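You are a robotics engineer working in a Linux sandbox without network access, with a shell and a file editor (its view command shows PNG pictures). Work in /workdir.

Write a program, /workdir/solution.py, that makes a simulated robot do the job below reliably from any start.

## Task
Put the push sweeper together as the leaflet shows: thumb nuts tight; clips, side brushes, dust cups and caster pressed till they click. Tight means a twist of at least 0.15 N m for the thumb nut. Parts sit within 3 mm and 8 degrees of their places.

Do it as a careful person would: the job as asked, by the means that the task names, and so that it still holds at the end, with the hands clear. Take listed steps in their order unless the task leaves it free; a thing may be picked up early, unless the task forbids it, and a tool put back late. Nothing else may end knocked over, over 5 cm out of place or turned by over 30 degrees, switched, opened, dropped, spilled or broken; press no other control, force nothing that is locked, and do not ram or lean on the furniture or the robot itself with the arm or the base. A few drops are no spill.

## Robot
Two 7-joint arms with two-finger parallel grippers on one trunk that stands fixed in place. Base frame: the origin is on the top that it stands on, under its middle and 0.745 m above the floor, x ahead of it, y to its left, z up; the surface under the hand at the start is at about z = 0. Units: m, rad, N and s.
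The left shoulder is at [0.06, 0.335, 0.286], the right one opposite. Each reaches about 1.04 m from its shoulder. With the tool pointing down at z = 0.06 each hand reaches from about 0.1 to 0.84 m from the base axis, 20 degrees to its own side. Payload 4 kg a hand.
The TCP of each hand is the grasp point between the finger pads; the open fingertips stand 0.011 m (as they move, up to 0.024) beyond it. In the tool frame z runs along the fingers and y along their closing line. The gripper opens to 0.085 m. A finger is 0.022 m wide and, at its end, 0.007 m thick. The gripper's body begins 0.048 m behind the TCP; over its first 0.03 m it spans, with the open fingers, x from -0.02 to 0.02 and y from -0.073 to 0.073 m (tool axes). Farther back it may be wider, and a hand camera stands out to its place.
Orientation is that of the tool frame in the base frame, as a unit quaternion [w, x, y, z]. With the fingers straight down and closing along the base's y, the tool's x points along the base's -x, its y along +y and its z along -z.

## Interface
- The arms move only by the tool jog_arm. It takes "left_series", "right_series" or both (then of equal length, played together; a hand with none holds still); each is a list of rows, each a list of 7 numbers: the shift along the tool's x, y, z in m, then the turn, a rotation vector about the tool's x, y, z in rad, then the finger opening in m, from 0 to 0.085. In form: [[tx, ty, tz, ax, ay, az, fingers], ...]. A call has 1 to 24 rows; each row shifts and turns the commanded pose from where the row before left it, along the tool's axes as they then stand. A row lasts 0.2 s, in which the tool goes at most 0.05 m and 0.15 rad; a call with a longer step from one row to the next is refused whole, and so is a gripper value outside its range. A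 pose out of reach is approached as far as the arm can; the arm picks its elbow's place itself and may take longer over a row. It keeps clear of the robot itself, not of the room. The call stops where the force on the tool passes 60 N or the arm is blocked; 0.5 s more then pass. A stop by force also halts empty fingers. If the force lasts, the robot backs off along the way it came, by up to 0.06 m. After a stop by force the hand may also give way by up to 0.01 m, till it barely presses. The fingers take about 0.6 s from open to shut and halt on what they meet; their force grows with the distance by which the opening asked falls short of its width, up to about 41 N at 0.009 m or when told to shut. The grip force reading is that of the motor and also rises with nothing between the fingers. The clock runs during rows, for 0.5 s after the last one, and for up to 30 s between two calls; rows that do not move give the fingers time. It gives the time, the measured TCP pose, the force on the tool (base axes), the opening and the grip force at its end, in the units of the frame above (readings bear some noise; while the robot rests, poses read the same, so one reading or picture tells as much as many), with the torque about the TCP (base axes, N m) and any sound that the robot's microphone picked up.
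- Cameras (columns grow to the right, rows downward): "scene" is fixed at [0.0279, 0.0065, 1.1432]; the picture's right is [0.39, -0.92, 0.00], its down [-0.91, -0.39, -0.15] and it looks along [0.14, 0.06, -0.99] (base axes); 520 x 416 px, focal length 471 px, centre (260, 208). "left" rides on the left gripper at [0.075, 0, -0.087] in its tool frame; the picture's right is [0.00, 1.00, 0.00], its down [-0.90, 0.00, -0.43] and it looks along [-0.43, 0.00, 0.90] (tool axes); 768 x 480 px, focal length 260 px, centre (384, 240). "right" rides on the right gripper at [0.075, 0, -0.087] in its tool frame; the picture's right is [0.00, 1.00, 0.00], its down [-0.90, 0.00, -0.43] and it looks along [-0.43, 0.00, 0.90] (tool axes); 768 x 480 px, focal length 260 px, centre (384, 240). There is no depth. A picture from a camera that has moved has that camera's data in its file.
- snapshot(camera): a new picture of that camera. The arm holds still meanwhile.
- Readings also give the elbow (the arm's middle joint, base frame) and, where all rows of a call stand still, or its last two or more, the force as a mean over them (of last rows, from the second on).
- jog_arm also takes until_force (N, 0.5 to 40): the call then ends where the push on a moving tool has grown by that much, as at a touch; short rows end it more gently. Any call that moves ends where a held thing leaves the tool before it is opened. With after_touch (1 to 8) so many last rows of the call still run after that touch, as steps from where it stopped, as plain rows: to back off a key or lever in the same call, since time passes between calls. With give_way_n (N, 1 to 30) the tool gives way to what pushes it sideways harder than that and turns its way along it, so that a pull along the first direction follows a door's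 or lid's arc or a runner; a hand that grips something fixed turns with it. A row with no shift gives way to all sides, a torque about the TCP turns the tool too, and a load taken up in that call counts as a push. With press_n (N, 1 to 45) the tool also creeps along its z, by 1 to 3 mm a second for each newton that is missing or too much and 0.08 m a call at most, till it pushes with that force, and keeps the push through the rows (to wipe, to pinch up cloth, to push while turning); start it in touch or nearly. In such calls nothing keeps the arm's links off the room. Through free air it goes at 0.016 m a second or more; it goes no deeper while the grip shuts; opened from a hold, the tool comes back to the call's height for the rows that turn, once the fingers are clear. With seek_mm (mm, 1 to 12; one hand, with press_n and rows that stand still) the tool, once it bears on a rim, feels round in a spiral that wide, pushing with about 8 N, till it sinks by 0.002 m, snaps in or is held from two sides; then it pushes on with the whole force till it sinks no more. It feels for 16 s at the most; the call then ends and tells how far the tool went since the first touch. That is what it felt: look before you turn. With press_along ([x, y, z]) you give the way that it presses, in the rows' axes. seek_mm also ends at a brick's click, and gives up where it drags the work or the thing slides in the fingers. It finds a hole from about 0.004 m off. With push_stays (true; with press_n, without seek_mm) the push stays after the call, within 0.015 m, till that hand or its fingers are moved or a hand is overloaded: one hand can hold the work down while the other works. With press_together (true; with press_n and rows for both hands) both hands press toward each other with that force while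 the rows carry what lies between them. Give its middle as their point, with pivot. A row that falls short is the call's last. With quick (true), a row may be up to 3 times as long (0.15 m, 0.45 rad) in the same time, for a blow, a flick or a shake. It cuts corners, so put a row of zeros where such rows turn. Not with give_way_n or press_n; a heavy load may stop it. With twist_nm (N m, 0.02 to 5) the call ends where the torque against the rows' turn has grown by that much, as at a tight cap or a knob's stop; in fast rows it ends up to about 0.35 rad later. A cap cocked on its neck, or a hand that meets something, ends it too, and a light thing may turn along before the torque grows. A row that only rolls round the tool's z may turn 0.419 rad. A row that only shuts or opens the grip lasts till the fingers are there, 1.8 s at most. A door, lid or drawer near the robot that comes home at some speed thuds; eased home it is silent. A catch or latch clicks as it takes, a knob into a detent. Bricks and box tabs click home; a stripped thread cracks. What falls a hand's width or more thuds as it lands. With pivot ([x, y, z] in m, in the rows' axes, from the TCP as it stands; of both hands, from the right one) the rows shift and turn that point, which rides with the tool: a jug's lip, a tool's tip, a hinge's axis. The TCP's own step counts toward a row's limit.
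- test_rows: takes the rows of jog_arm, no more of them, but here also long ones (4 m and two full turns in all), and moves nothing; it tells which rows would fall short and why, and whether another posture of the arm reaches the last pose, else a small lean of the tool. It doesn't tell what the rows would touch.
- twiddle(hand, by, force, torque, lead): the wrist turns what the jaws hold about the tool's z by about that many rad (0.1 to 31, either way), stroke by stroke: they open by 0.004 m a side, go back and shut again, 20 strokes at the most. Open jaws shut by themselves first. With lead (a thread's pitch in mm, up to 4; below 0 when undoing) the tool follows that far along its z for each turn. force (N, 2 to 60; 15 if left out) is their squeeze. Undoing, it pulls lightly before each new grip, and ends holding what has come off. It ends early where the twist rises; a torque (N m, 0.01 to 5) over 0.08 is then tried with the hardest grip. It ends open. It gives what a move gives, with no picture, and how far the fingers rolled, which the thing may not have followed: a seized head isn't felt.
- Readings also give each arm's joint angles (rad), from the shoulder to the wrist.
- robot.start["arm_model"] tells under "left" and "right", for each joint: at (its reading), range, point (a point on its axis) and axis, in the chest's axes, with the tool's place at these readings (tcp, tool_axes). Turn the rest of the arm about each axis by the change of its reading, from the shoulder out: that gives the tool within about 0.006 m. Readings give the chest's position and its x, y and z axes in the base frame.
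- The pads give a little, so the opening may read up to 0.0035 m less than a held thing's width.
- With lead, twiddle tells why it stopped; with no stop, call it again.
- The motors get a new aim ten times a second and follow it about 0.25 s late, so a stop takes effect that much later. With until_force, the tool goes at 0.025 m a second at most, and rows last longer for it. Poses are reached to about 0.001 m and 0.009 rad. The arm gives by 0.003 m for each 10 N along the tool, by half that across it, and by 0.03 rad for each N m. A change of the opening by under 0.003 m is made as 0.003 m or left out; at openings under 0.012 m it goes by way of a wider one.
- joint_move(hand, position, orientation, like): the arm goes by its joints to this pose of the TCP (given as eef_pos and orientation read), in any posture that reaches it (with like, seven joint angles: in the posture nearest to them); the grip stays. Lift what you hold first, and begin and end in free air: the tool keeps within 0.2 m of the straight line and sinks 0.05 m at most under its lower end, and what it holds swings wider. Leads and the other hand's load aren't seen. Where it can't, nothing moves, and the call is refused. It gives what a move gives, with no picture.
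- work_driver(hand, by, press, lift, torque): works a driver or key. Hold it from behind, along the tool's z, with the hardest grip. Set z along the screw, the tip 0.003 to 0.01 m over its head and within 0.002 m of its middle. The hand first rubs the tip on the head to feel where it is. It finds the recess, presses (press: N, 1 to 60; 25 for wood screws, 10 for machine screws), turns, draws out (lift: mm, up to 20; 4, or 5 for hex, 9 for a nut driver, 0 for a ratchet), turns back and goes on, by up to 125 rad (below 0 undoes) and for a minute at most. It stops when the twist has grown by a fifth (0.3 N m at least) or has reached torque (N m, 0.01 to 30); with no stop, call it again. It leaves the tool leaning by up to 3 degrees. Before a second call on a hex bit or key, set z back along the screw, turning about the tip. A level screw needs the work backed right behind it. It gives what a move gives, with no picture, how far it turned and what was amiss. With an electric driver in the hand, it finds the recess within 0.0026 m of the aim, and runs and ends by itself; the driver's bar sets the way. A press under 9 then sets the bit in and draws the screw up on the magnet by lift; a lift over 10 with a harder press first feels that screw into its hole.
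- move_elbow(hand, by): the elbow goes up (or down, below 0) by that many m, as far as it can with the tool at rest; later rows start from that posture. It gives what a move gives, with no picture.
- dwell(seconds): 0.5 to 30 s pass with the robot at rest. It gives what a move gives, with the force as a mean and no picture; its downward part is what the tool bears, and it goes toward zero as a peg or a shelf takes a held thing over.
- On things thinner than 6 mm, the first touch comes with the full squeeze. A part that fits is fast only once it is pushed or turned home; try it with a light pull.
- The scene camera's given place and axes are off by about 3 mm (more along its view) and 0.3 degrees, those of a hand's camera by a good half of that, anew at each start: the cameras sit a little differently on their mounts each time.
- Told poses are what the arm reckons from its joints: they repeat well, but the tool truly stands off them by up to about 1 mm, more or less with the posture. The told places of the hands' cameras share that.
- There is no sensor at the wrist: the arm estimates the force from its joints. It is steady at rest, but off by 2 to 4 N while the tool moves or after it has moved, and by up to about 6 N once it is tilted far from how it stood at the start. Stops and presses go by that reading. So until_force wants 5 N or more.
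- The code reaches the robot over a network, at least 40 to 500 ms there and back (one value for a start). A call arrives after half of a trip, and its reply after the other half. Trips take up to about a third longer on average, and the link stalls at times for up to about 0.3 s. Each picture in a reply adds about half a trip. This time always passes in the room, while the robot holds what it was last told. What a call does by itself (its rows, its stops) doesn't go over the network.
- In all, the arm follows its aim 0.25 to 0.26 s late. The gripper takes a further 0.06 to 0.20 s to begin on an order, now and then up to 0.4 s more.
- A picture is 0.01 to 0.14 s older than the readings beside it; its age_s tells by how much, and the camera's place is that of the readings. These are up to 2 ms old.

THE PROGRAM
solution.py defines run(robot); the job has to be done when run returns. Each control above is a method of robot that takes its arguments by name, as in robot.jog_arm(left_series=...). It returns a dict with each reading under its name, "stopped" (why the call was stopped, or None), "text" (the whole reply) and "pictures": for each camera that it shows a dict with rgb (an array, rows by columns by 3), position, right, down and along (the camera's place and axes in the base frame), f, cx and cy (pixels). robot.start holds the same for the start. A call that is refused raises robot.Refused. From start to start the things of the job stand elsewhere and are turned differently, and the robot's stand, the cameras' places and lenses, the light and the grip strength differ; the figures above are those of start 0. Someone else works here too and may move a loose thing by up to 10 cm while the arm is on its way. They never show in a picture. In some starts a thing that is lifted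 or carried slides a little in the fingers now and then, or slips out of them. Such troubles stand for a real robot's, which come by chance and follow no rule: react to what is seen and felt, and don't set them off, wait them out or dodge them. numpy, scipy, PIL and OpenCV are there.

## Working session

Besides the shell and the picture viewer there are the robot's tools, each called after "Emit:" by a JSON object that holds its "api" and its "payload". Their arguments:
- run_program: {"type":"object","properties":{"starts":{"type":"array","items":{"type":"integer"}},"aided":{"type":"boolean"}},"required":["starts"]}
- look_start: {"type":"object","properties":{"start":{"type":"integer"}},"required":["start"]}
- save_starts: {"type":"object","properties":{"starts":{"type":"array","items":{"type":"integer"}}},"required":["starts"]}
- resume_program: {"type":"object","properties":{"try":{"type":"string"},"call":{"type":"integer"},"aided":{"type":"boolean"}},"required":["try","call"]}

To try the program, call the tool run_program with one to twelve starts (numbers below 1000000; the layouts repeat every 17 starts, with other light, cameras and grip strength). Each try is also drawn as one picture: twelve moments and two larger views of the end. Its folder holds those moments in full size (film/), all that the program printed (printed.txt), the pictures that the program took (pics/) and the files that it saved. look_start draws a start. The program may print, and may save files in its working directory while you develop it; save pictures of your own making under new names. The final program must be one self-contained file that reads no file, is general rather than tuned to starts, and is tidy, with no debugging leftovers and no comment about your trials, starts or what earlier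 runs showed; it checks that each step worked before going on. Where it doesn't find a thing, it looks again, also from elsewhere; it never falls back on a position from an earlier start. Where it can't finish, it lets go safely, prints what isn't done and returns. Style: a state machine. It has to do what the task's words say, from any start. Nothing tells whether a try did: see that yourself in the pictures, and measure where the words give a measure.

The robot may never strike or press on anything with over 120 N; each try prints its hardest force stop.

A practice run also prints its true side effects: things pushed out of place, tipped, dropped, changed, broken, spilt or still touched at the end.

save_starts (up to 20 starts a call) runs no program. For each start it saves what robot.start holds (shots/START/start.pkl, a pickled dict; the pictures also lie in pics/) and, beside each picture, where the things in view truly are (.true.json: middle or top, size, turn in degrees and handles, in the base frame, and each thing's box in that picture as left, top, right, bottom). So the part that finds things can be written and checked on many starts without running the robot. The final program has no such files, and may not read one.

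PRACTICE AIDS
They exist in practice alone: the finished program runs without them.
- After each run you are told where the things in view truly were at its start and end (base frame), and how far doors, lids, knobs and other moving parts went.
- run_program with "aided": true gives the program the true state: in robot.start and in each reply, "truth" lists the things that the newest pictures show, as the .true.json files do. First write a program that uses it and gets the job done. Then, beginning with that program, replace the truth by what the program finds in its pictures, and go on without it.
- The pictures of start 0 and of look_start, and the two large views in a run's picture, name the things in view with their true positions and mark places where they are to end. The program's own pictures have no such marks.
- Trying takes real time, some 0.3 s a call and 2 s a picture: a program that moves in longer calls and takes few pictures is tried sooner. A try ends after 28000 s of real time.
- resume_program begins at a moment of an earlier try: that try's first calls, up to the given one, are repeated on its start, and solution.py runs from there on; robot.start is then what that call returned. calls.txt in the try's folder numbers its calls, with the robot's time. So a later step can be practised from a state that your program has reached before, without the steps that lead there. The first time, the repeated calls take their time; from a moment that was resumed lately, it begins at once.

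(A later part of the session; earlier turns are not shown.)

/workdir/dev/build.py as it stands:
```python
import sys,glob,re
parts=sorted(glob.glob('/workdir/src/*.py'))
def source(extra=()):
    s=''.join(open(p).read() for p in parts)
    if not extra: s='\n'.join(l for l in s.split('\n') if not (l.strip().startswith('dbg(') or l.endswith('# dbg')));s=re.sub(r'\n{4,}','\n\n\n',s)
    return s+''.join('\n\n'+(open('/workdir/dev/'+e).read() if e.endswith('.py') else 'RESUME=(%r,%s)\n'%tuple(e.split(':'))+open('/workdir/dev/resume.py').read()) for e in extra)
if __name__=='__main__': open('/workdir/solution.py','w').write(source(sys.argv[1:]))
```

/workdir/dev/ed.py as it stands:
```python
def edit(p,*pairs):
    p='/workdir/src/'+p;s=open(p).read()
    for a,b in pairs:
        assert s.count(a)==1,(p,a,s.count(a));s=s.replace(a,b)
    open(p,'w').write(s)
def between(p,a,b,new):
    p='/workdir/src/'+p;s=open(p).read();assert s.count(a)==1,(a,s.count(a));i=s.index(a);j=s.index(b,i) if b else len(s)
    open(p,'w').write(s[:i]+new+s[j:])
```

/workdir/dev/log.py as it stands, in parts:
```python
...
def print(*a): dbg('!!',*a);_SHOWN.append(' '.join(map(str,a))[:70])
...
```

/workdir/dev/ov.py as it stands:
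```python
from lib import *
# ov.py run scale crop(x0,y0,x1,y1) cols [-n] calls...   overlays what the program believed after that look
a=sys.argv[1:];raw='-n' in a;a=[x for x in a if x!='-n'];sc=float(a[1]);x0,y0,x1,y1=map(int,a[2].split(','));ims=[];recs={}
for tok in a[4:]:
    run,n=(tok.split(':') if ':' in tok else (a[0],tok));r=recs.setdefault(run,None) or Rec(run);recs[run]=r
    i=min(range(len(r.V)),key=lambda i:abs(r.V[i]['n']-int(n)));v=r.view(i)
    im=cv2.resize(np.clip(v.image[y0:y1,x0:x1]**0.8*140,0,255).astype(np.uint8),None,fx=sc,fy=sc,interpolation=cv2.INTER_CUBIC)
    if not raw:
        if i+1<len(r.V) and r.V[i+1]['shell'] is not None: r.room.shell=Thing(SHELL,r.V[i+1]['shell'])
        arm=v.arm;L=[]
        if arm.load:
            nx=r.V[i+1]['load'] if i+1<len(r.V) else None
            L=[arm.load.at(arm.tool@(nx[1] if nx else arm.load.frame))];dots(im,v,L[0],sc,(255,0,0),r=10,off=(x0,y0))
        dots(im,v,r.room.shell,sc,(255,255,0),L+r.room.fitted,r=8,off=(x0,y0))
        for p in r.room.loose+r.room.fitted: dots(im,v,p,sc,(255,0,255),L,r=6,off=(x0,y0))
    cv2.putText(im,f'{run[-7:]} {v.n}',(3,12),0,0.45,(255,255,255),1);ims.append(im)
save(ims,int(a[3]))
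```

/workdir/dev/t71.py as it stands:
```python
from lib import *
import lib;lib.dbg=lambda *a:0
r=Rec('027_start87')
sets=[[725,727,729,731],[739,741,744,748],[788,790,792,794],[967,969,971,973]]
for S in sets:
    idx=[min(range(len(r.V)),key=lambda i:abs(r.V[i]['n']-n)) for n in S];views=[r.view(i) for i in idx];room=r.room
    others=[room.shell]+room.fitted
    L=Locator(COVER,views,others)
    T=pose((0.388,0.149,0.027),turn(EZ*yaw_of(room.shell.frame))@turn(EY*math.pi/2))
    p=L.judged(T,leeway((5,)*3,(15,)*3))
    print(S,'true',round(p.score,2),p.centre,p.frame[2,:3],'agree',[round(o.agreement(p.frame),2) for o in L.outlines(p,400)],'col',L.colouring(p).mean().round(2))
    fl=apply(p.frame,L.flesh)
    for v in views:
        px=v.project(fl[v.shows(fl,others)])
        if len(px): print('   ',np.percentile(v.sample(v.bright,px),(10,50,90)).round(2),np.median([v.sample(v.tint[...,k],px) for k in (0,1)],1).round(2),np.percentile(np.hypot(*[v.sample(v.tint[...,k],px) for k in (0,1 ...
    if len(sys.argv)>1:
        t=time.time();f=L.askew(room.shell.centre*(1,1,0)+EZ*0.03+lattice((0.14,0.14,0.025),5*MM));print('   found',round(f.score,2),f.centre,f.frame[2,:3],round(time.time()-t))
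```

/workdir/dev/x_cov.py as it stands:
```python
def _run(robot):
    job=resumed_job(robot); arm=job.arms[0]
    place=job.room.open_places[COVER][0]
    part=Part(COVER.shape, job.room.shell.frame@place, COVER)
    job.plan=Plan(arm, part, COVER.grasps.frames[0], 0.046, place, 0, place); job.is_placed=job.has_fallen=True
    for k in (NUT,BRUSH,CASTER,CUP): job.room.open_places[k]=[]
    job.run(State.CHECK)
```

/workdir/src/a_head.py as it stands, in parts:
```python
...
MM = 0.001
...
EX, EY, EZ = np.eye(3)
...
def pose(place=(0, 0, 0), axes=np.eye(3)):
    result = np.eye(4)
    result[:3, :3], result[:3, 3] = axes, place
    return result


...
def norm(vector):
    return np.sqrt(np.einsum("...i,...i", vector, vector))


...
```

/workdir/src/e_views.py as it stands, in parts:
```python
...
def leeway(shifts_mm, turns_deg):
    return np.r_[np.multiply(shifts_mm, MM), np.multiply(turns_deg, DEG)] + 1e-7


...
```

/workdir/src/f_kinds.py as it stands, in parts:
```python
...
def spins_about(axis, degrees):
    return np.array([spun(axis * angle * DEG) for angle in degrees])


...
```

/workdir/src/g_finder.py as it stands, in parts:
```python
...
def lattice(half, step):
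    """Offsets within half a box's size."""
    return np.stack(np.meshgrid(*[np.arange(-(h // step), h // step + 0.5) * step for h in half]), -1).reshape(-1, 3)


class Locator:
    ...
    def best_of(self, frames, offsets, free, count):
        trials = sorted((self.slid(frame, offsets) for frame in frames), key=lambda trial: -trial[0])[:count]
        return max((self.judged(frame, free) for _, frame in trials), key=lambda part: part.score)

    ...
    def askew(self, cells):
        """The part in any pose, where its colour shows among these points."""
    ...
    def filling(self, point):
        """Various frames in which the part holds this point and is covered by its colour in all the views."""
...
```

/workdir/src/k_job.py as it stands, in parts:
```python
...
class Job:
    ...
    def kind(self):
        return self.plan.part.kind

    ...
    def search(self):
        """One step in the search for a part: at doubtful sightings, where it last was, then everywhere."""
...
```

View /workdir/v/a.png

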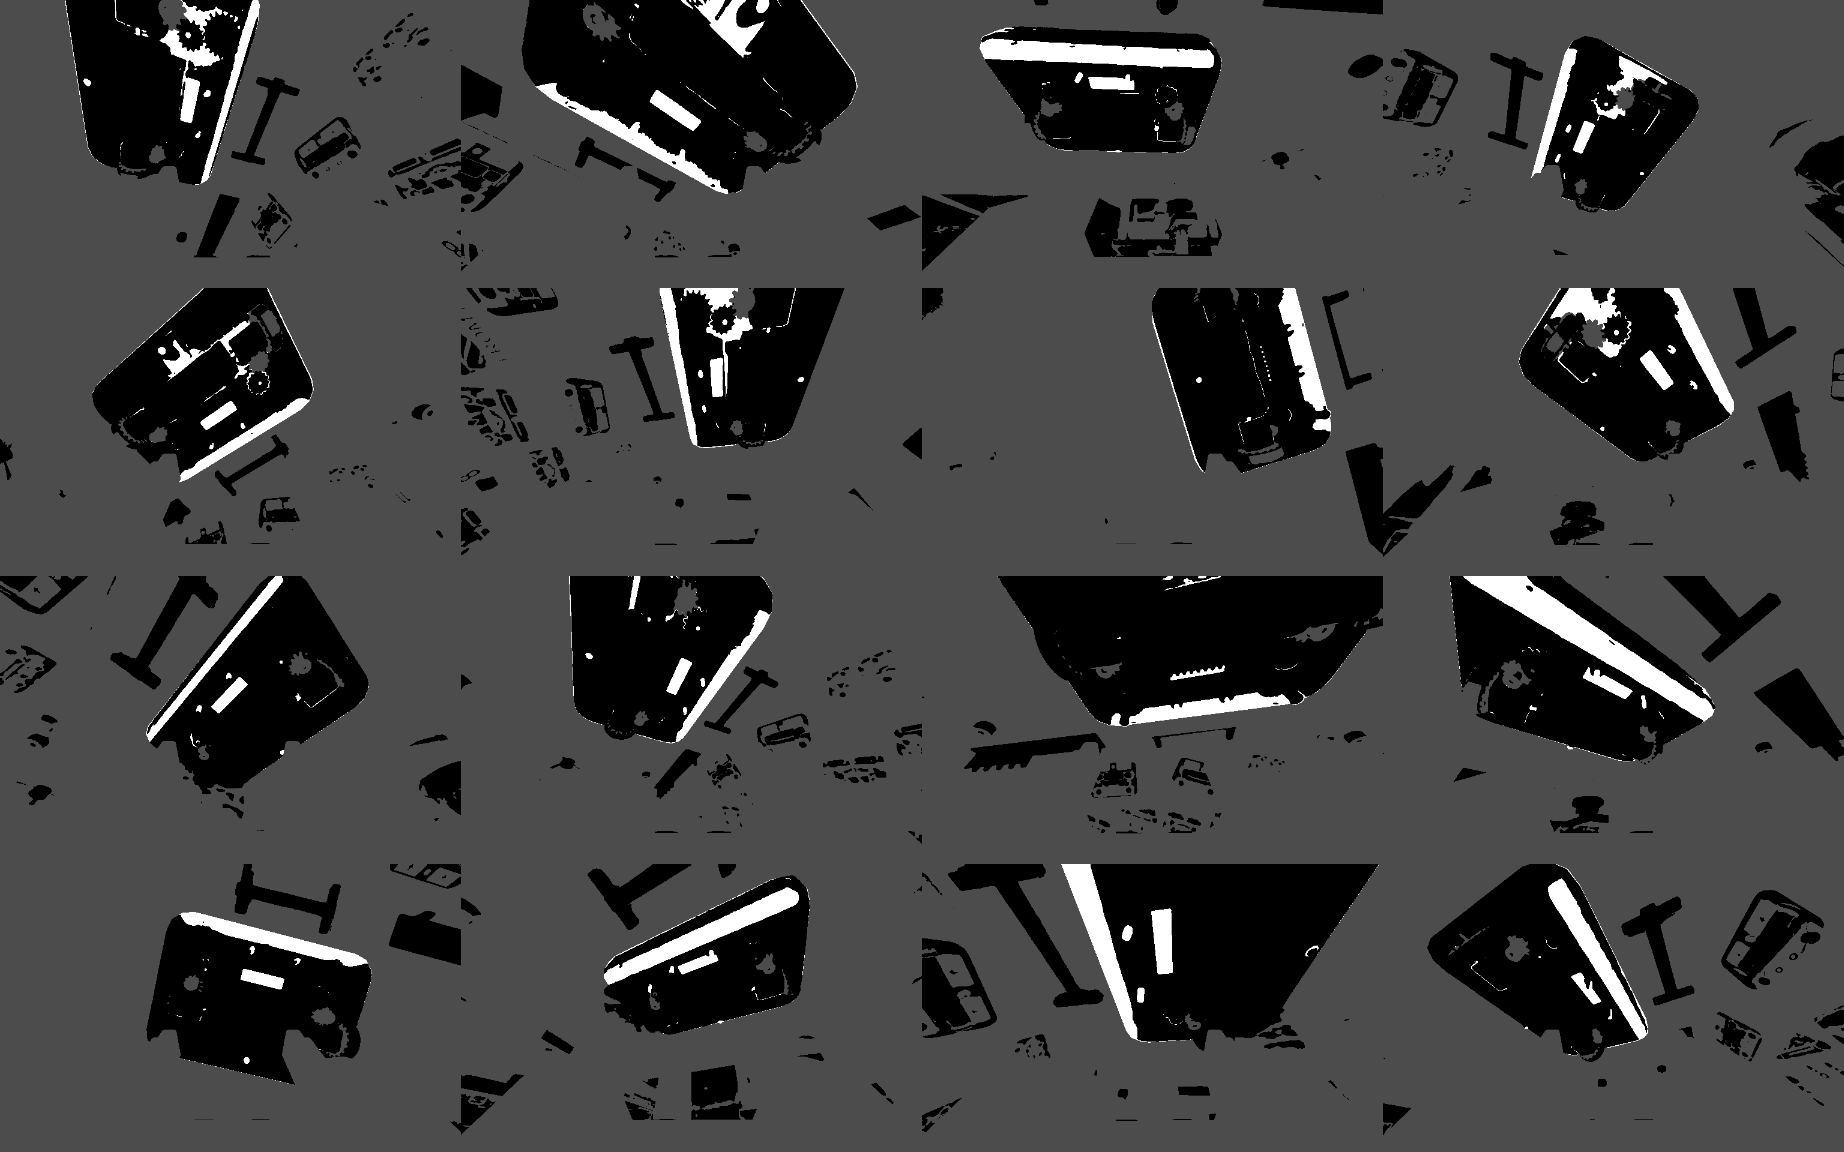

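```bash
cd /workdir/dev; cat > e14.py <<'E'
from ed import *
between('g_finder.py','    def askew(self','    def filling(','''    def askew(self, cells):
        """The part in any pose, where its colour shows among these points."""
        votes, found = self.votes(cells, [cv2.GaussianBlur(paint, (0, 0), 4) for paint in self.paints]), []
        offsets, free = lattice((0.0045,) * 3, 1.5 * MM), leeway((5,) * 3, (15,) * 3)
        while not found or len(found) < 3 and votes.max() > 0.4 and max(part.score for part in found) < 0.6:
            peak = cells[votes.argmax()]
            votes[norm(cells - peak) < 0.025] = 0
            found.append(self.best_of(self.filling(peak), offsets, free, 20))
        part = max(found, key=lambda part: part.score)
        slides, rolls = [pose(EY * by * MM) for by in range(-45, 46, 3)], spins_about(EY, range(-20, 21, 4))
        for moves in (slides, rolls) * 2 * self.kind.is_long:
            part = max(part, self.best_of(part.frame @ moves, offsets, free, 4), key=lambda part: part.score)
        part.askew = True
        return part

''')
E
python e14.py; python t71.py 1 | grep -E "found"; ls t5*.py t6*.py; grep -l "askew" t*.py; grep -h "located" ../runs/02[1-6]*/log.txt | grep askew | awk '{print $3,$4}' | sed 's/ 0\..*//' | sort | uniq -c
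```

```text
t5.py
t50.py
t51.py
t52.py
t53.py
t54.py
t55.py
t56.py
t57.py
t58.py
t59.py
t6.py
t60.py
t61.py
t62.py
t63.py
t64.py
t65.py
t66.py
t67.py
t68.py
t69.py
t64.py
t71.py
      1 caster
      4 dust cup
      1 roller
      9 small gear
      1 thumb nutTraceback (most recent call last):
  File "/workdir/dev/t71.py", line 17, in <module>
    t=time.time();f=L.askew(room.shell.centre*(1,1,0)+EZ*0.03+lattice((0.14,0.14,0.025),5*MM));print('   found',round(f.score,2),f.centre,f.frame[2,:3],round(time.time()-t))
                    ~~~~~~~^^^^^^^^^^^^^^^^^^^^^^^^^^^^^^^^^^^^^^^^^^^^^^^^^^^^^^^^^^^^^^^^^^^
  File "/workdir/src/g_finder.py", line 274, in askew
    for moves in (slides, rolls) * 2 * self.kind.is_long:
                 ~~~~~~~~~~~~~~~~~~~~^~~~~~~~~~~~~~~~~~~
TypeError: can't multiply sequence by non-int of type 'numpy.bool'
```

```bash
cd /workdir/dev; python - <<'E'
from ed import *
edit('g_finder.py',("(slides, rolls) * 2 * self.kind.is_long:","(slides, rolls) * (2 if self.kind.is_long else 0):"))
E
python t71.py 1 | grep -E "found"; grep "located" ../runs/0{1[3-9],2[0-6]}*/log.txt | grep askew | awk '{s=$0; sub(/.*located /,"",s); n=split($1,a,"/"); print a[3], substr($1,index($1,":")+1), s}' | awk '{for(i=3;i<=NF;i++) if($i+0>0.45 && $i ~ /^0\./){print; break} else if ($i ~ /^\[/) break}' | cut -c1-110; cat t64.py
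```

```text
   found 0.79 [0.388 0.149 0.027] [-1.     0.001  0.006] 11
   found 0.84 [0.388 0.149 0.027] [-1.     0.001 -0.003] 8
   found 0.82 [0.388 0.149 0.027] [-1.    -0.    -0.005] 12
   found 0.89 [0.388 0.149 0.028] [-1.    -0.001  0.005] 13
014_start0 [473] clip 0.78 [ 0.287 -0.029  0.036] up [0.003 0.013 1.   ] askew
014_start0 [589] clip 0.84 [0.294 0.141 0.037] up [-0.016  0.01   1.   ] askew
014_start1 [373] roller 0.61 [ 0.286 -0.173  0.035] up [ 0.082  0.048 -0.995] askew
014_start1 [564] clip 0.69 [ 0.284 -0.087  0.037] up [-0.014  0.004  1.   ] askew
014_start2 [564] clip 0.57 [0.283 0.06  0.037] up [-0.179 -0.006  0.984] askew
014_start2 [635] clip 0.81 [0.284 0.232 0.037] up [0.001 0.009 1.   ] askew
014_start2 [727] clip 0.72 [ 0.14  -0.092  0.042] up [-0.029 -0.044  0.999] askew
014_start2 [769] clip 0.62 [ 0.32  -0.09   0.056] up [-0.189  0.008  0.982] askew
014_start2 [800] clip 0.73 [ 0.32  -0.089  0.057] up [ 0.183 -0.015  0.983] askew
015_start2 [632] thumb nut 0.68 [0.391 0.122 0.057] up [ 0.014 -0.059  0.998] askew
015_start5 [944] dust cup 0.58 [0.209 0.109 0.028] up [-0.055  0.088 -0.995] askew
015_start5 [1047] dust cup 0.85 [0.206 0.101 0.025] up [ 0.235 -0.012  0.972] askew
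016_start2 [928] thumb nut 0.46 [0.377 0.012 0.042] up [ 0.61  -0.717  0.337] askew
023_start74 [1411] dust cup 0.74 [ 0.234 -0.221  0.027] up [-0.071  0.118  0.99 ] askew
023_start74 [1423] dust cup 0.79 [ 0.235 -0.219  0.026] up [-0.002  0.121  0.993] askew
024_start61 [319] roller 0.67 [ 0.434 -0.364  0.046] up [-0.948  0.168  0.271] askew
from lib import *
r=Rec(sys.argv[1]);kind=globals()[sys.argv[2]];place=kind.places[int(sys.argv[3])]
views=[r.view(r.at(int(n))) for n in sys.argv[4:]];room=r.room
i=r.at(int(sys.argv[-1]));room.shell=Thing(SHELL,r.V[i+1]['shell'])
P=room.shell.frame@place;part=Part(kind.shape,P,kind);others=[room.shell]+room.fitted
L=Locator(kind,views,others)
t=time.time();a=L.at_rest(part.centre);print('rest',a.score,off(a.frame,P),time.time()-t)
t=time.time();b=L.askew(part.centre+lattice((0.025,0.025,0.02),4*MM));print('askew',b.score,off(b.frame,P),time.time()-t)
t=time.time()
frames=[nudged(P,np.r_[EZ*3*MM,P[:3,:2]@np.array(w)*DEG],part.centre) for w in lattice((8,8,0),4)[:,:2]]
c=L.best_of(frames,lattice((0.0045,)*3,1.5*MM),leeway((5,)*3,(15,)*3),8);print('near',c.score,off(c.frame,P),time.time()-t)
ims=[]
for v in views:
    x,y=v.project(part.centre).astype(int);o=(max(x-110,0),max(y-110,0));im=canvas(v)[o[1]:o[1]+220,o[0]:o[0]+220];im=cv2.resize(im,None,fx=3,fy=3,interpolation=cv2.INTER_CUBIC)
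    dots(im,v,c,3,(255,0,0),others,off=o);ims.append(im)
save(ims,3)
```

```bash
cd /workdir; python dev/build.py log.py 026_start87:715 x_cov.py; python -c "import ast;ast.parse(open('solution.py').read())"
```

```text
(no output)
```

Emit:
{"api": "resume_program", "payload": {"try": "026_start87", "call": 715}}

```text
start 87: the program ran to its end; ended at 1755 s after 234 calls; force stops 0; side effects: none; picture: runs/028_start87/film.png
truly, at the start (base frame, m): sweeper shell middle [0.304, 0.146, 0.023], turned -90.0 degrees; small gear middle [0.223, 0.365, 0.01], turned 45.0 degrees; middle gear middle [0.091, 0.426, 0.01], turned 21.0 degrees; large gear middle [0.385, 0.355, 0.019], turned -36.0 degrees; sweeper wheel middle [0.451, -0.195, 0.033], turned -90.0 degrees; small gear middle [0.526, -0.184, 0.01], turned -30.0 degrees; middle gear middle [0.28, -0.225, 0.01], turned -85.0 degrees; large gear middle [0.14, -0.016, 0.019], turned -170.0 degrees; sweeper wheel middle [0.449, -0.248, 0.033], turned -90.0 degrees; brush roller middle [0.451, -0.089, 0.033], turned -90.0 degrees; lint comb middle [0.071, 0.509, 0.019], turned -5.0 degrees; gear cover middle [0.45, 0.143, 0.013], turned -89.0 degrees; axle clip middle [0.449, 0.351, 0.008], turned 79.0 degrees; dust cup middle [0.288, 0.543, 0.017], turned 169.0 degrees; thumb nut middle [0.514, 0.413, 0.008], turned 85.0 degrees; side brush middle [0.481, 0.572, 0.009], turned -2.0 degrees
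truly, at the end (base frame, m): sweeper shell middle [0.277, 0.147, 0.023], turned -90.0 degrees; small gear middle [0.283, 0.237, 0.021], turned -93.0 degrees; middle gear middle [0.305, 0.223, 0.021], turned -63.0 degrees; large gear middle [0.338, 0.234, 0.03], turned -117.0 degrees; sweeper wheel middle [0.259, 0.035, 0.031], turned -90.0 degrees; small gear middle [0.284, 0.057, 0.021], turned -11.0 degrees; middle gear middle [0.306, 0.071, 0.021], turned -100.0 degrees; large gear middle [0.339, 0.061, 0.03], turned 135.0 degrees; sweeper wheel middle [0.258, 0.259, 0.031], turned -90.0 degrees; brush roller middle [0.258, 0.147, 0.031], turned 90.0 degrees; lint comb middle [0.293, 0.147, 0.023], turned -90.0 degrees; gear cover middle [0.339, 0.147, 0.035], turned 90.0 degrees; axle clip middle [0.259, 0.062, 0.037], turned 90.0 degrees; axle clip middle [0.258, 0.231, 0.037], turned 90.0 degrees; dust cup middle [0.289, -0.146, 0.017], turned -137.0 degrees; thumb nut middle [0.379, -0.172, 0.008], turned -30.0 degrees
7 msgs: GRASP: the cover has slipped out | SEARCH: the left hand falls short of its aim | SET_ASIDE: the right hand falls short of its aim | the sweeper is put together cpu 110
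```

```bash
cd /workdir; grep -v -E "notice|missed|CHOOSE|SEARCH [0-9]" runs/028_start87/log.txt | cut -c1-200 | head -60
```

```text
[715] CHECK 1246.3
[716]   placed cover 1 [0.56 0.56] [ 0.35  0.41 -0.61] [-0.7 -0.4 -0.1]
[716]   colour 80 0.15
[723]   placed cover 3 [0.3  0.29 0.41 0.41] [ 0.57 -0.18  8.43] [0.1 1.6 0. ]
[723]   colour 199 0.4
[723] !! the cover doesn't sit in its place
[723] PLAN cover left 0.83 [0.061 0.    0.035] [0.365 0.147 0.043] w 46.0 lean 2 0
[723] APPROACH 1276.2
[726]   seen 0 True [0. 0. 0.] [0. 0. 0.]
[726] GRASP 1285.8
[728]   close 0.46 [-1.64  0.11 -0.24] [ 0.  -0.  -0.4]
[737] !! GRASP: the fingers don't find the cover as it was seen
[737] RECOVER 1298.0
[741]   shell 0.87 0.29 [-18.9    0.12  -0.14] [ 0.1 -0.2 -0.1]
[741] !! RECOVER: the shell doesn't show where it should be
[741] RECOVER 1302.0
[742] FIND_SHELL 1304.7
[744]   found shell 0.75 [-25.17   0.18  -0.19] [ 0.  -0.1 -0. ]
[751]   located cover 0.84 [0.363 0.148 0.027] up [ 1.    -0.    -0.005] askew
[751] PLAN cover right 7.81 staged [0.363 0.148 0.027] w 6.0 lean 0 20
[751] APPROACH 1337.7
[754]   seen 0 True [0. 0. 0.] [0. 0. 0.]
[754] GRASP 1371.4
[756]   close 0.95 [0.42 0.07 0.08] [ 0.4  0.1 -0.1]
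[766] SET_ASIDE 1384.9
[769]   load 0.87 0.91 [-0.   0.1 -0.3] 4.0 6.0 
[769]   settled 0.92 [-1.1  0.1 -0.9] [-0.2 -3.3  0.1]
[774]     blocked 2.8 [-0.4 -0.1  6.4] to go 3.0
[791]   located cover 0.51 [ 0.409 -0.017  0.021] up [ 0.813  0.001 -0.582] askew
[791] PLAN cover left 9.26 staged [ 0.409 -0.017  0.021] w 6.0 lean 55 48
[791] APPROACH 1442.2
[795]   seen 0 True [0. 0. 0.] [0. 0. 0.]
[795] GRASP 1468.0
[797]   close 0.62 [-0.03  0.   -0.13] [-0.2  0.5  0.7]
[809] SET_ASIDE 1484.8
[812]   load 0.57 0.65 [-0.  -0.  -3.8] 4.6 6.0 
[812]   settled 0.58 [-0.4 -0.  -1.2] [0.1 0.5 0. ]
[831]   located cover 0.16 [ 0.362 -0.06   0.013] up [ 0.002 -0.008  1.   ] 
[837]   located cover 0.94 [ 0.303 -0.068  0.003] up [0.003 0.001 1.   ] 
[837] PLAN cover left 2.57 staged [ 0.303 -0.068  0.003] w 46.0 lean 20 20
[837] APPROACH 1554.4
[840]   seen 0.89 True [0. 0. 0.] [0. 0. 0.]
[840] GRASP 1564.5
[842]   close 0.95 [ 0.02 -0.23 -0.22] [0. 0. 0.]
[852] !! GRASP: the cover has slipped out
[852] RECOVER 1579.0
[857] REFUSED left [ 1.243  0.524 -0.089  1.915  0.602  0.709  1.353] [1.252 0.606 0.    1.139 0.04  1.401 1.472] [ 0.243 -0.186  0.268] other [ 0.269 -0.154  0.014  1.375 -0.002  1.923  0.003] (array
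[858] REFUSED left [ 1.246  0.567 -0.051  1.525  0.33   1.059  1.401] [1.252 0.606 0.    1.139 0.04  1.401 1.472] [ 0.243 -0.186  0.268] other [ 0.269 -0.154  0.014  1.375  0.     1.923  0.003] (array
[858] REFUSED left [ 1.246  0.567 -0.051  1.525  0.33   1.059  1.401] [ 1.249  0.586 -0.025  1.332  0.185  1.23   1.436] [ 0.266 -0.159  0.224] other [ 0.269 -0.154  0.014  1.375  0.     1.923  0.003]
[859] REFUSED left [1.363 0.585 0.175 1.335 0.066 1.222 1.525] [1.252 0.606 0.    1.139 0.04  1.401 1.472] [ 0.243 -0.186  0.268] other [ 0.269 -0.155  0.014  1.375  0.     1.923  0.003] (array([0.126
[861] !! SEARCH: the left hand falls short of its aim
[861] RECOVER 1591.8
[873]   located cover 0.93 [ 0.298 -0.072  0.003] up [0.    0.002 1.   ] 
[873] PLAN cover right 3.07 staged [ 0.298 -0.072  0.003] w 46.0 lean 10 10
[873] APPROACH 1622.9
[876]   seen 0.93 True [0. 0. 0.] [0. 0. 0.]
[876] GRASP 1637.2
[878]   close 0.95 [-0.3   0.18  0.31] [0.  0.  0.4]
[888] SET_ASIDE 1652.0
[891]   load 0.97 0.97 [ 0.1 -0.  -0. ] 0.3 46.1 
```

```bash
cd /workdir; grep -v -E "notice|missed|CHOOSE|SEARCH [0-9]" runs/028_start87/log.txt | cut -c1-420 | sed -n '47,50p;60,100p'; grep -c REFUSED runs/02[3-6]*/log.txt | grep -v ":0"; cd dev; python ov.py 028_start87 1 60,0,708,400 3 -n 769 777 785 812 820 840
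```

```text
[857] REFUSED left [ 1.243  0.524 -0.089  1.915  0.602  0.709  1.353] [1.252 0.606 0.    1.139 0.04  1.401 1.472] [ 0.243 -0.186  0.268] other [ 0.269 -0.154  0.014  1.375 -0.002  1.923  0.003] (array([0.13 , 0.13 , 0.131, 0.132, 0.132, 0.133, 0.126, 0.115, 0.106]), array([ 0.027,  0.024,  0.039,  0.031,  0.014, -0.002, -0.015, -0.027, -0.036]), array([0.106, 0.121, 0.137, 0.154, 0.172, 0.191, 0.211, 0.233, 0.257]))
[858] REFUSED left [ 1.246  0.567 -0.051  1.525  0.33   1.059  1.401] [1.252 0.606 0.    1.139 0.04  1.401 1.472] [ 0.243 -0.186  0.268] other [ 0.269 -0.154  0.014  1.375  0.     1.923  0.003] (array([0.132, 0.133, 0.133, 0.131, 0.126, 0.12 , 0.115, 0.111, 0.106]), array([ 0.013,  0.006, -0.002, -0.009, -0.016, -0.022, -0.027, -0.032, -0.036]), array([0.171, 0.181, 0.19 , 0.2  , 0.211, 0.222, 0.233, 0.245, 0.257]))
[858] REFUSED left [ 1.246  0.567 -0.051  1.525  0.33   1.059  1.401] [ 1.249  0.586 -0.025  1.332  0.185  1.23   1.436] [ 0.266 -0.159  0.224] other [ 0.269 -0.154  0.014  1.375  0.     1.923  0.003] (array([0.132, 0.133, 0.133, 0.133, 0.133, 0.133, 0.131, 0.128, 0.126]), array([ 0.013,  0.009,  0.006,  0.002, -0.002, -0.005, -0.009, -0.012, -0.016]), array([0.171, 0.176, 0.181, 0.185, 0.19 , 0.195, 0.2  , 0.206, 0.
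[859] REFUSED left [1.363 0.585 0.175 1.335 0.066 1.222 1.525] [1.252 0.606 0.    1.139 0.04  1.401 1.472] [ 0.243 -0.186  0.268] other [ 0.269 -0.155  0.014  1.375  0.     1.923  0.003] (array([0.126, 0.123, 0.12 , 0.117, 0.115, 0.112, 0.11 , 0.108, 0.106]), array([-0.016, -0.019, -0.022, -0.025, -0.027, -0.03 , -0.032, -0.034, -0.036]), array([0.212, 0.217, 0.222, 0.227, 0.233, 0.238, 0.244, 0.25 , 0.257]))
[891]   load 0.97 0.97 [ 0.1 -0.  -0. ] 0.3 46.1 
[891]   settled 0.97 [ 0.1 -0.  -0. ] [ 0.6 -0.  -0.1]
[893] !! SET_ASIDE: the right hand falls short of its aim
[893] RECOVER 1662.5
[894] SET_ASIDE 1664.7
[897]   load 0.37 0.87 [-0.1 -0.1  0.5] 10.2 46.1 SLID
[897]   settled 0.94 [-0.  -0.   0.1] [-1.5  0.1 -0.3]
[897] SET_ASIDE 1671.8
[899]   load 0.93 0.93 [ 0.   0.1 -0. ] 0.4 46.1 
[899]   settled 0.94 [ 0.  0. -0.] [-1.2 -0.1 -0.2]
[914]   located cover 0.87 [ 0.36  -0.05   0.006] up [ 0.001 -0.027  1.   ] 
[914] PLAN cover left 0.7 [0.061 0.    0.035] [ 0.36  -0.05   0.006] w 46.0 lean 2 0
[914] APPROACH 1704.6
[918]   seen 0.96 True [0. 0. 0.] [0. 0. 0.]
[918] GRASP 1716.2
[920]   close 0.94 [ 0.17 -0.29  0.12] [-0.   0.  -0.4]
[930] ALIGN 1731.2
[932]   load 0.95 0.95 [-0.1 -0.2  0.2] 0.1 46.1 
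[932]   settled 0.95 [-0.1 -0.2  0.2] [-0.1 -0.   0.1]
[932]   seat [-0.48 -0.09  0.28] [-0.   0.1  0.1]
[934]   load 0.95 0.95 [0. 0. 0.] 0.0 46.1 
[934]   settled 0.95 [0. 0. 0.] [ 0.  0. -0.]
[934]   seat [-0.04 -0.06  0.07] [-0. -0. -0.]
[934] INSERT 1737.0
[940]   insert 0 gap 0.4 [0.5 0.1] [0.9 1.3 0.6]
[940] RELEASE 1743.5
[943] CHECK 1747.5
[944]   placed cover 1 [0.96 0.96] [-0.17 -0.07  0.18] [0.1 0.  0. ]
[944]   colour 79 0.99
[944] RECORD 1747.5
[944] CLEAR_HANDS 1747.5
[945] !! the sweeper is put together
runs/023_start46/log.txt:1
runs/023_start48/log.txt:1
runs/023_start58/log.txt:1
runs/023_start74/log.txt:2
runs/024_start61/log.txt:1
runs/024_start64/log.txt:2
runs/024_start65/log.txt:3
runs/024_start91/log.txt:1
runs/026_start83/log.txt:1
runs/026_start85/log.txt:1
runs/026_start93/log.txt:2
runs/026_start97/log.txt:1
```

View /workdir/v/a.png

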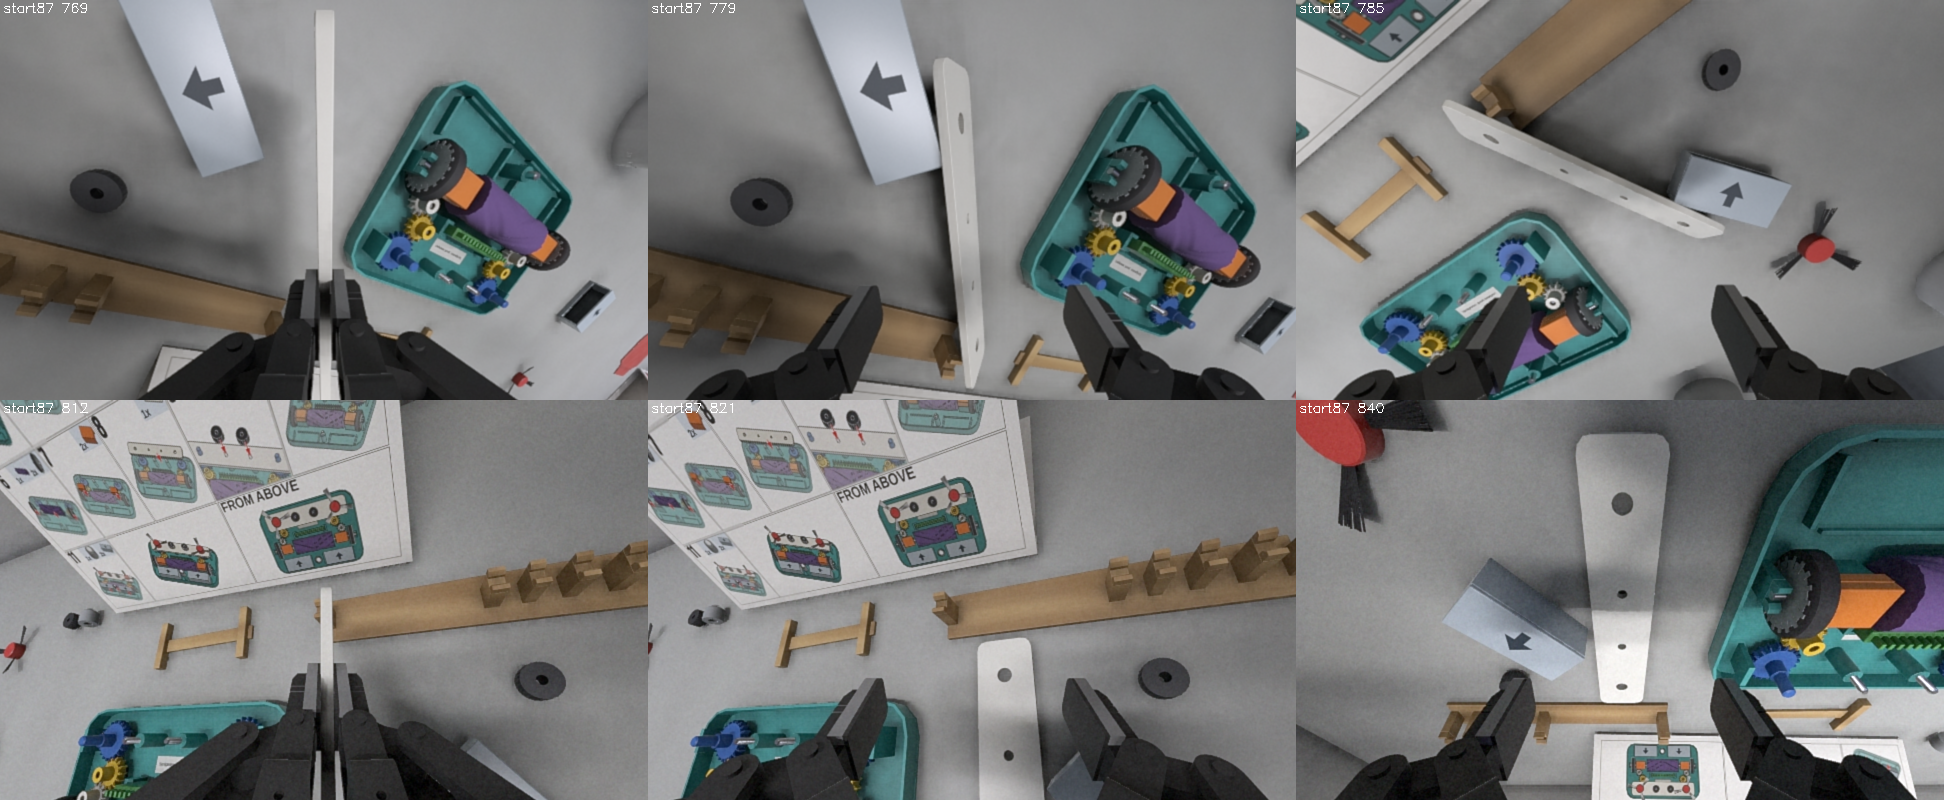

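```bash
cd /workdir; python - <<'E'
import re,glob
for f in sorted(glob.glob('runs/02[3-6]*/log.txt')):
    L=open(f).read().split('\n');st=None
    for l in L:
        m=re.match(r'\[\d+\] ([A-Z_]+) \d',l)
        if m: st=m.group(1)
        if 'REFUSED' in l:
            a=re.findall(r'array\(\[([^\]]*)\]',l);b=re.findall(r'\[([^\]]*)\]',l)
            print(f[5:16],b[0],st,l.split()[2],'to',b[3],'robot',min(map(float,a[1].split(','))),a[1].split(',')[-1])
E
python - <<'E'
import re,glob,collections
import numpy as np
S=collections.defaultdict(list)
for f in sorted(glob.glob('/workdir/runs/02[3-6]*/log.txt')):
    L=open(f).read().split('\n')
    for i,l in enumerate(L):
        m=re.search(r'placed ([a-z ]+) (\d) \[([^\]]*)\]',l)
        if m and m.group(2)=='1' and 'thumb' not in l:
            S[m.group(1)].append((max(map(float,m.group(3).split())),f[14:25]+l.split()[0],re.sub(r'\[\d+\] +','',L[i+1])[:12]))
        elif m and 'thumb' in l: S['nut '+('check' if 'CHECK' in L[i-1] or 'CHECK' in L[i-2] else 'other')].append((max(map(float,m.group(3).split())),f[14:25]+l.split()[0],''))
for k,v in S.items(): v.sort();print(k,len(v),np.median([a[0] for a in v]),v[:5])
E
```

```text
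023_start46 23 SURVEY left to 0.189 0.088 0.347 robot -0.004   0.048
023_start48 1409 SET_ASIDE right to 0.252 0.104 0.181 robot 0.046  0.062
023_start58 1078 SET_ASIDE left to  0.271 -0.072  0.189 robot 0.042  0.059
023_start74 780 APPROACH left to -0.073 -0.037  0.197 robot 0.001  0.001
023_start74 1509 SET_ASIDE left to  0.44  -0.266  0.136 robot 0.017  0.04 
024_start61 1156 SET_ASIDE left to 0.38  0.13  0.052 robot 0.085  0.097
024_start64 974 SEARCH left to  0.22  -0.163  0.236 robot -0.033  -0.033
024_start64 975 SEARCH left to  0.22  -0.163  0.236 robot -0.033  -0.033
024_start65 22 SURVEY left to 0.156 0.073 0.347 robot -0.002   0.036
024_start65 22 SURVEY left to 0.034 0.061 0.275 robot -0.004   0.018
024_start65 22 SURVEY left to -0.022  0.081  0.241 robot -0.006   0.005
024_start91 1314 ALIGN left to  0.241 -0.231  0.147 robot 0.025  0.034
026_start83 264 ALIGN right to  0.342 -0.208  0.165 robot 0.049  0.05 
026_start85 1110 SET_ASIDE left to 0.454 0.159 0.105 robot 0.042  0.045
026_start93 86 APPROACH left to 0.157 0.292 0.109 robot 0.044  0.044
026_start93 790 APPROACH right to  0.166 -0.386  0.103 robot 0.043  0.043
026_start97 24 SURVEY left to 0.219 0.107 0.347 robot -0.004   0.061
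small gear 65 0.76 [(0.56, '024_start70[114]', 'RECORD 348.9'), (0.62, '024_start70[84]', 'RECORD 293.0'), (0.65, '024_start79[78]', 'RECORD 234.5'), (0.66, '023_start49[77]', 'RECORD 252.4'), (0.66, '023_start58[83]', 'RECORD 296.2')]
middle gear 64 0.82 [(0.64, '024_start91[183]', 'RECORD 385.2'), (0.65, '024_start61[173]', 'RECORD 444.7'), (0.7, '023_start47[151]', 'RECORD 387.9'), (0.7, '023_start58[146]', 'RECORD 411.6'), (0.7, '024_start64[131]', 'RECORD 336.5')]
large gear 64 0.72 [(0.55, '023_start49[260]', 'RECORD 563.1'), (0.58, '023_start58[232]', 'RECORD 560.6'), (0.58, '024_start91[211]', 'RECORD 424.1'), (0.6, '024_start68[197]', 'RECORD 452.6'), (0.61, '023_start49[313]', 'RECORD 662.8')]
comb 32 0.78 [(0.67, '023_start49[343]', 'RECORD 710.0'), (0.71, '026_start92[305]', 'RECORD 739.3'), (0.72, '023_start47[279]', 'RECORD 556.0'), (0.72, '024_start66[265]', 'RECORD 643.4'), (0.72, '024_start91[279]', 'RECORD 550.1')]
roller 32 0.72 [(0.57, '023_start55[316]', 'RECORD 637.0'), (0.61, '023_start49[372]', 'RECORD 755.2'), (0.61, '023_start62[363]', 'RECORD 735.0'), (0.64, '024_start71[310]', 'RECORD 620.2'), (0.67, '024_start59[345]', 'RECORD 732.8')]
wheel 65 0.71 [(0.52, '023_start74[409]', 'RECORD 837.9'), (0.54, '023_start47[351]', 'RECORD 668.9'), (0.54, '023_start48[463]', 'RECORD 1003.'), (0.54, '023_start49[406]', 'RECORD 805.6'), (0.56, '024_start70[384]', 'RECORD 716.0')]
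clip 64 0.87 [(0.6, '024_start61[467]', 'RECORD 874.1'), (0.64, '024_start71[474]', 'RECORD 887.1'), (0.67, '024_start91[402]', 'RECORD 738.2'), (0.68, '023_start47[446]', 'RECORD 807.4'), (0.7, '026_start97[437]', 'RECORD 945.6')]
cover 32 0.94 [(0.56, '026_start87[716]', 'RECORD 1246.'), (0.88, '023_start49[565]', 'RECORD 1077.'), (0.88, '024_start71[506]', 'RECORD 942.3'), (0.88, '024_start91[464]', 'RECORD 839.3'), (0.9, '023_start47[477]', 'RECORD 856.7')]
nut check 129 0.84 [(0.5, '024_start70[528]', ''), (0.66, '023_start47[522]', ''), (0.68, '024_start71[784]', ''), (0.69, '026_start85[524]', ''), (0.72, '023_start49[842]', '')]
nut other 790 0.8 [(0.59, '023_start49[1109]', ''), (0.62, '023_start49[1049]', ''), (0.62, '023_start49[1089]', ''), (0.62, '024_start70[926]', ''), (0.62, '026_start93[1077]', '')]
side brush 68 0.76 [(0.51, '023_start49[1217]', 'RECORD 1977.'), (0.55, '023_start58[1057]', 'RECORD 1897.'), (0.58, '026_start92[1101]', 'RECORD 2195.'), (0.61, '023_start58[1021]', 'RECORD 1833.'), (0.61, '026_start93[1143]', 'RECORD 1908.')]
caster 32 0.675 [(0.42, '023_start46[1082]', 'RECORD 1737.'), (0.46, '023_start49[1382]', 'RECORD 2253.'), (0.47, '023_start47[1147]', 'RECORD 1791.'), (0.51, '023_start74[1334]', 'RECORD 2392.'), (0.53, '023_start48[1277]', 'RECORD 2600.')]
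dust cup 73 0.92 [(0.57, '024_start66[1267]', 'PRESS 2353.5'), (0.78, '025_start61[341]', 'RECORD 550.2'), (0.79, '023_start49[1530]', 'RECORD 2527.'), (0.81, '024_start79[1474]', 'PRESS 2298.9'), (0.82, '026_start83[1178]', 'RECORD 1866.')]
```

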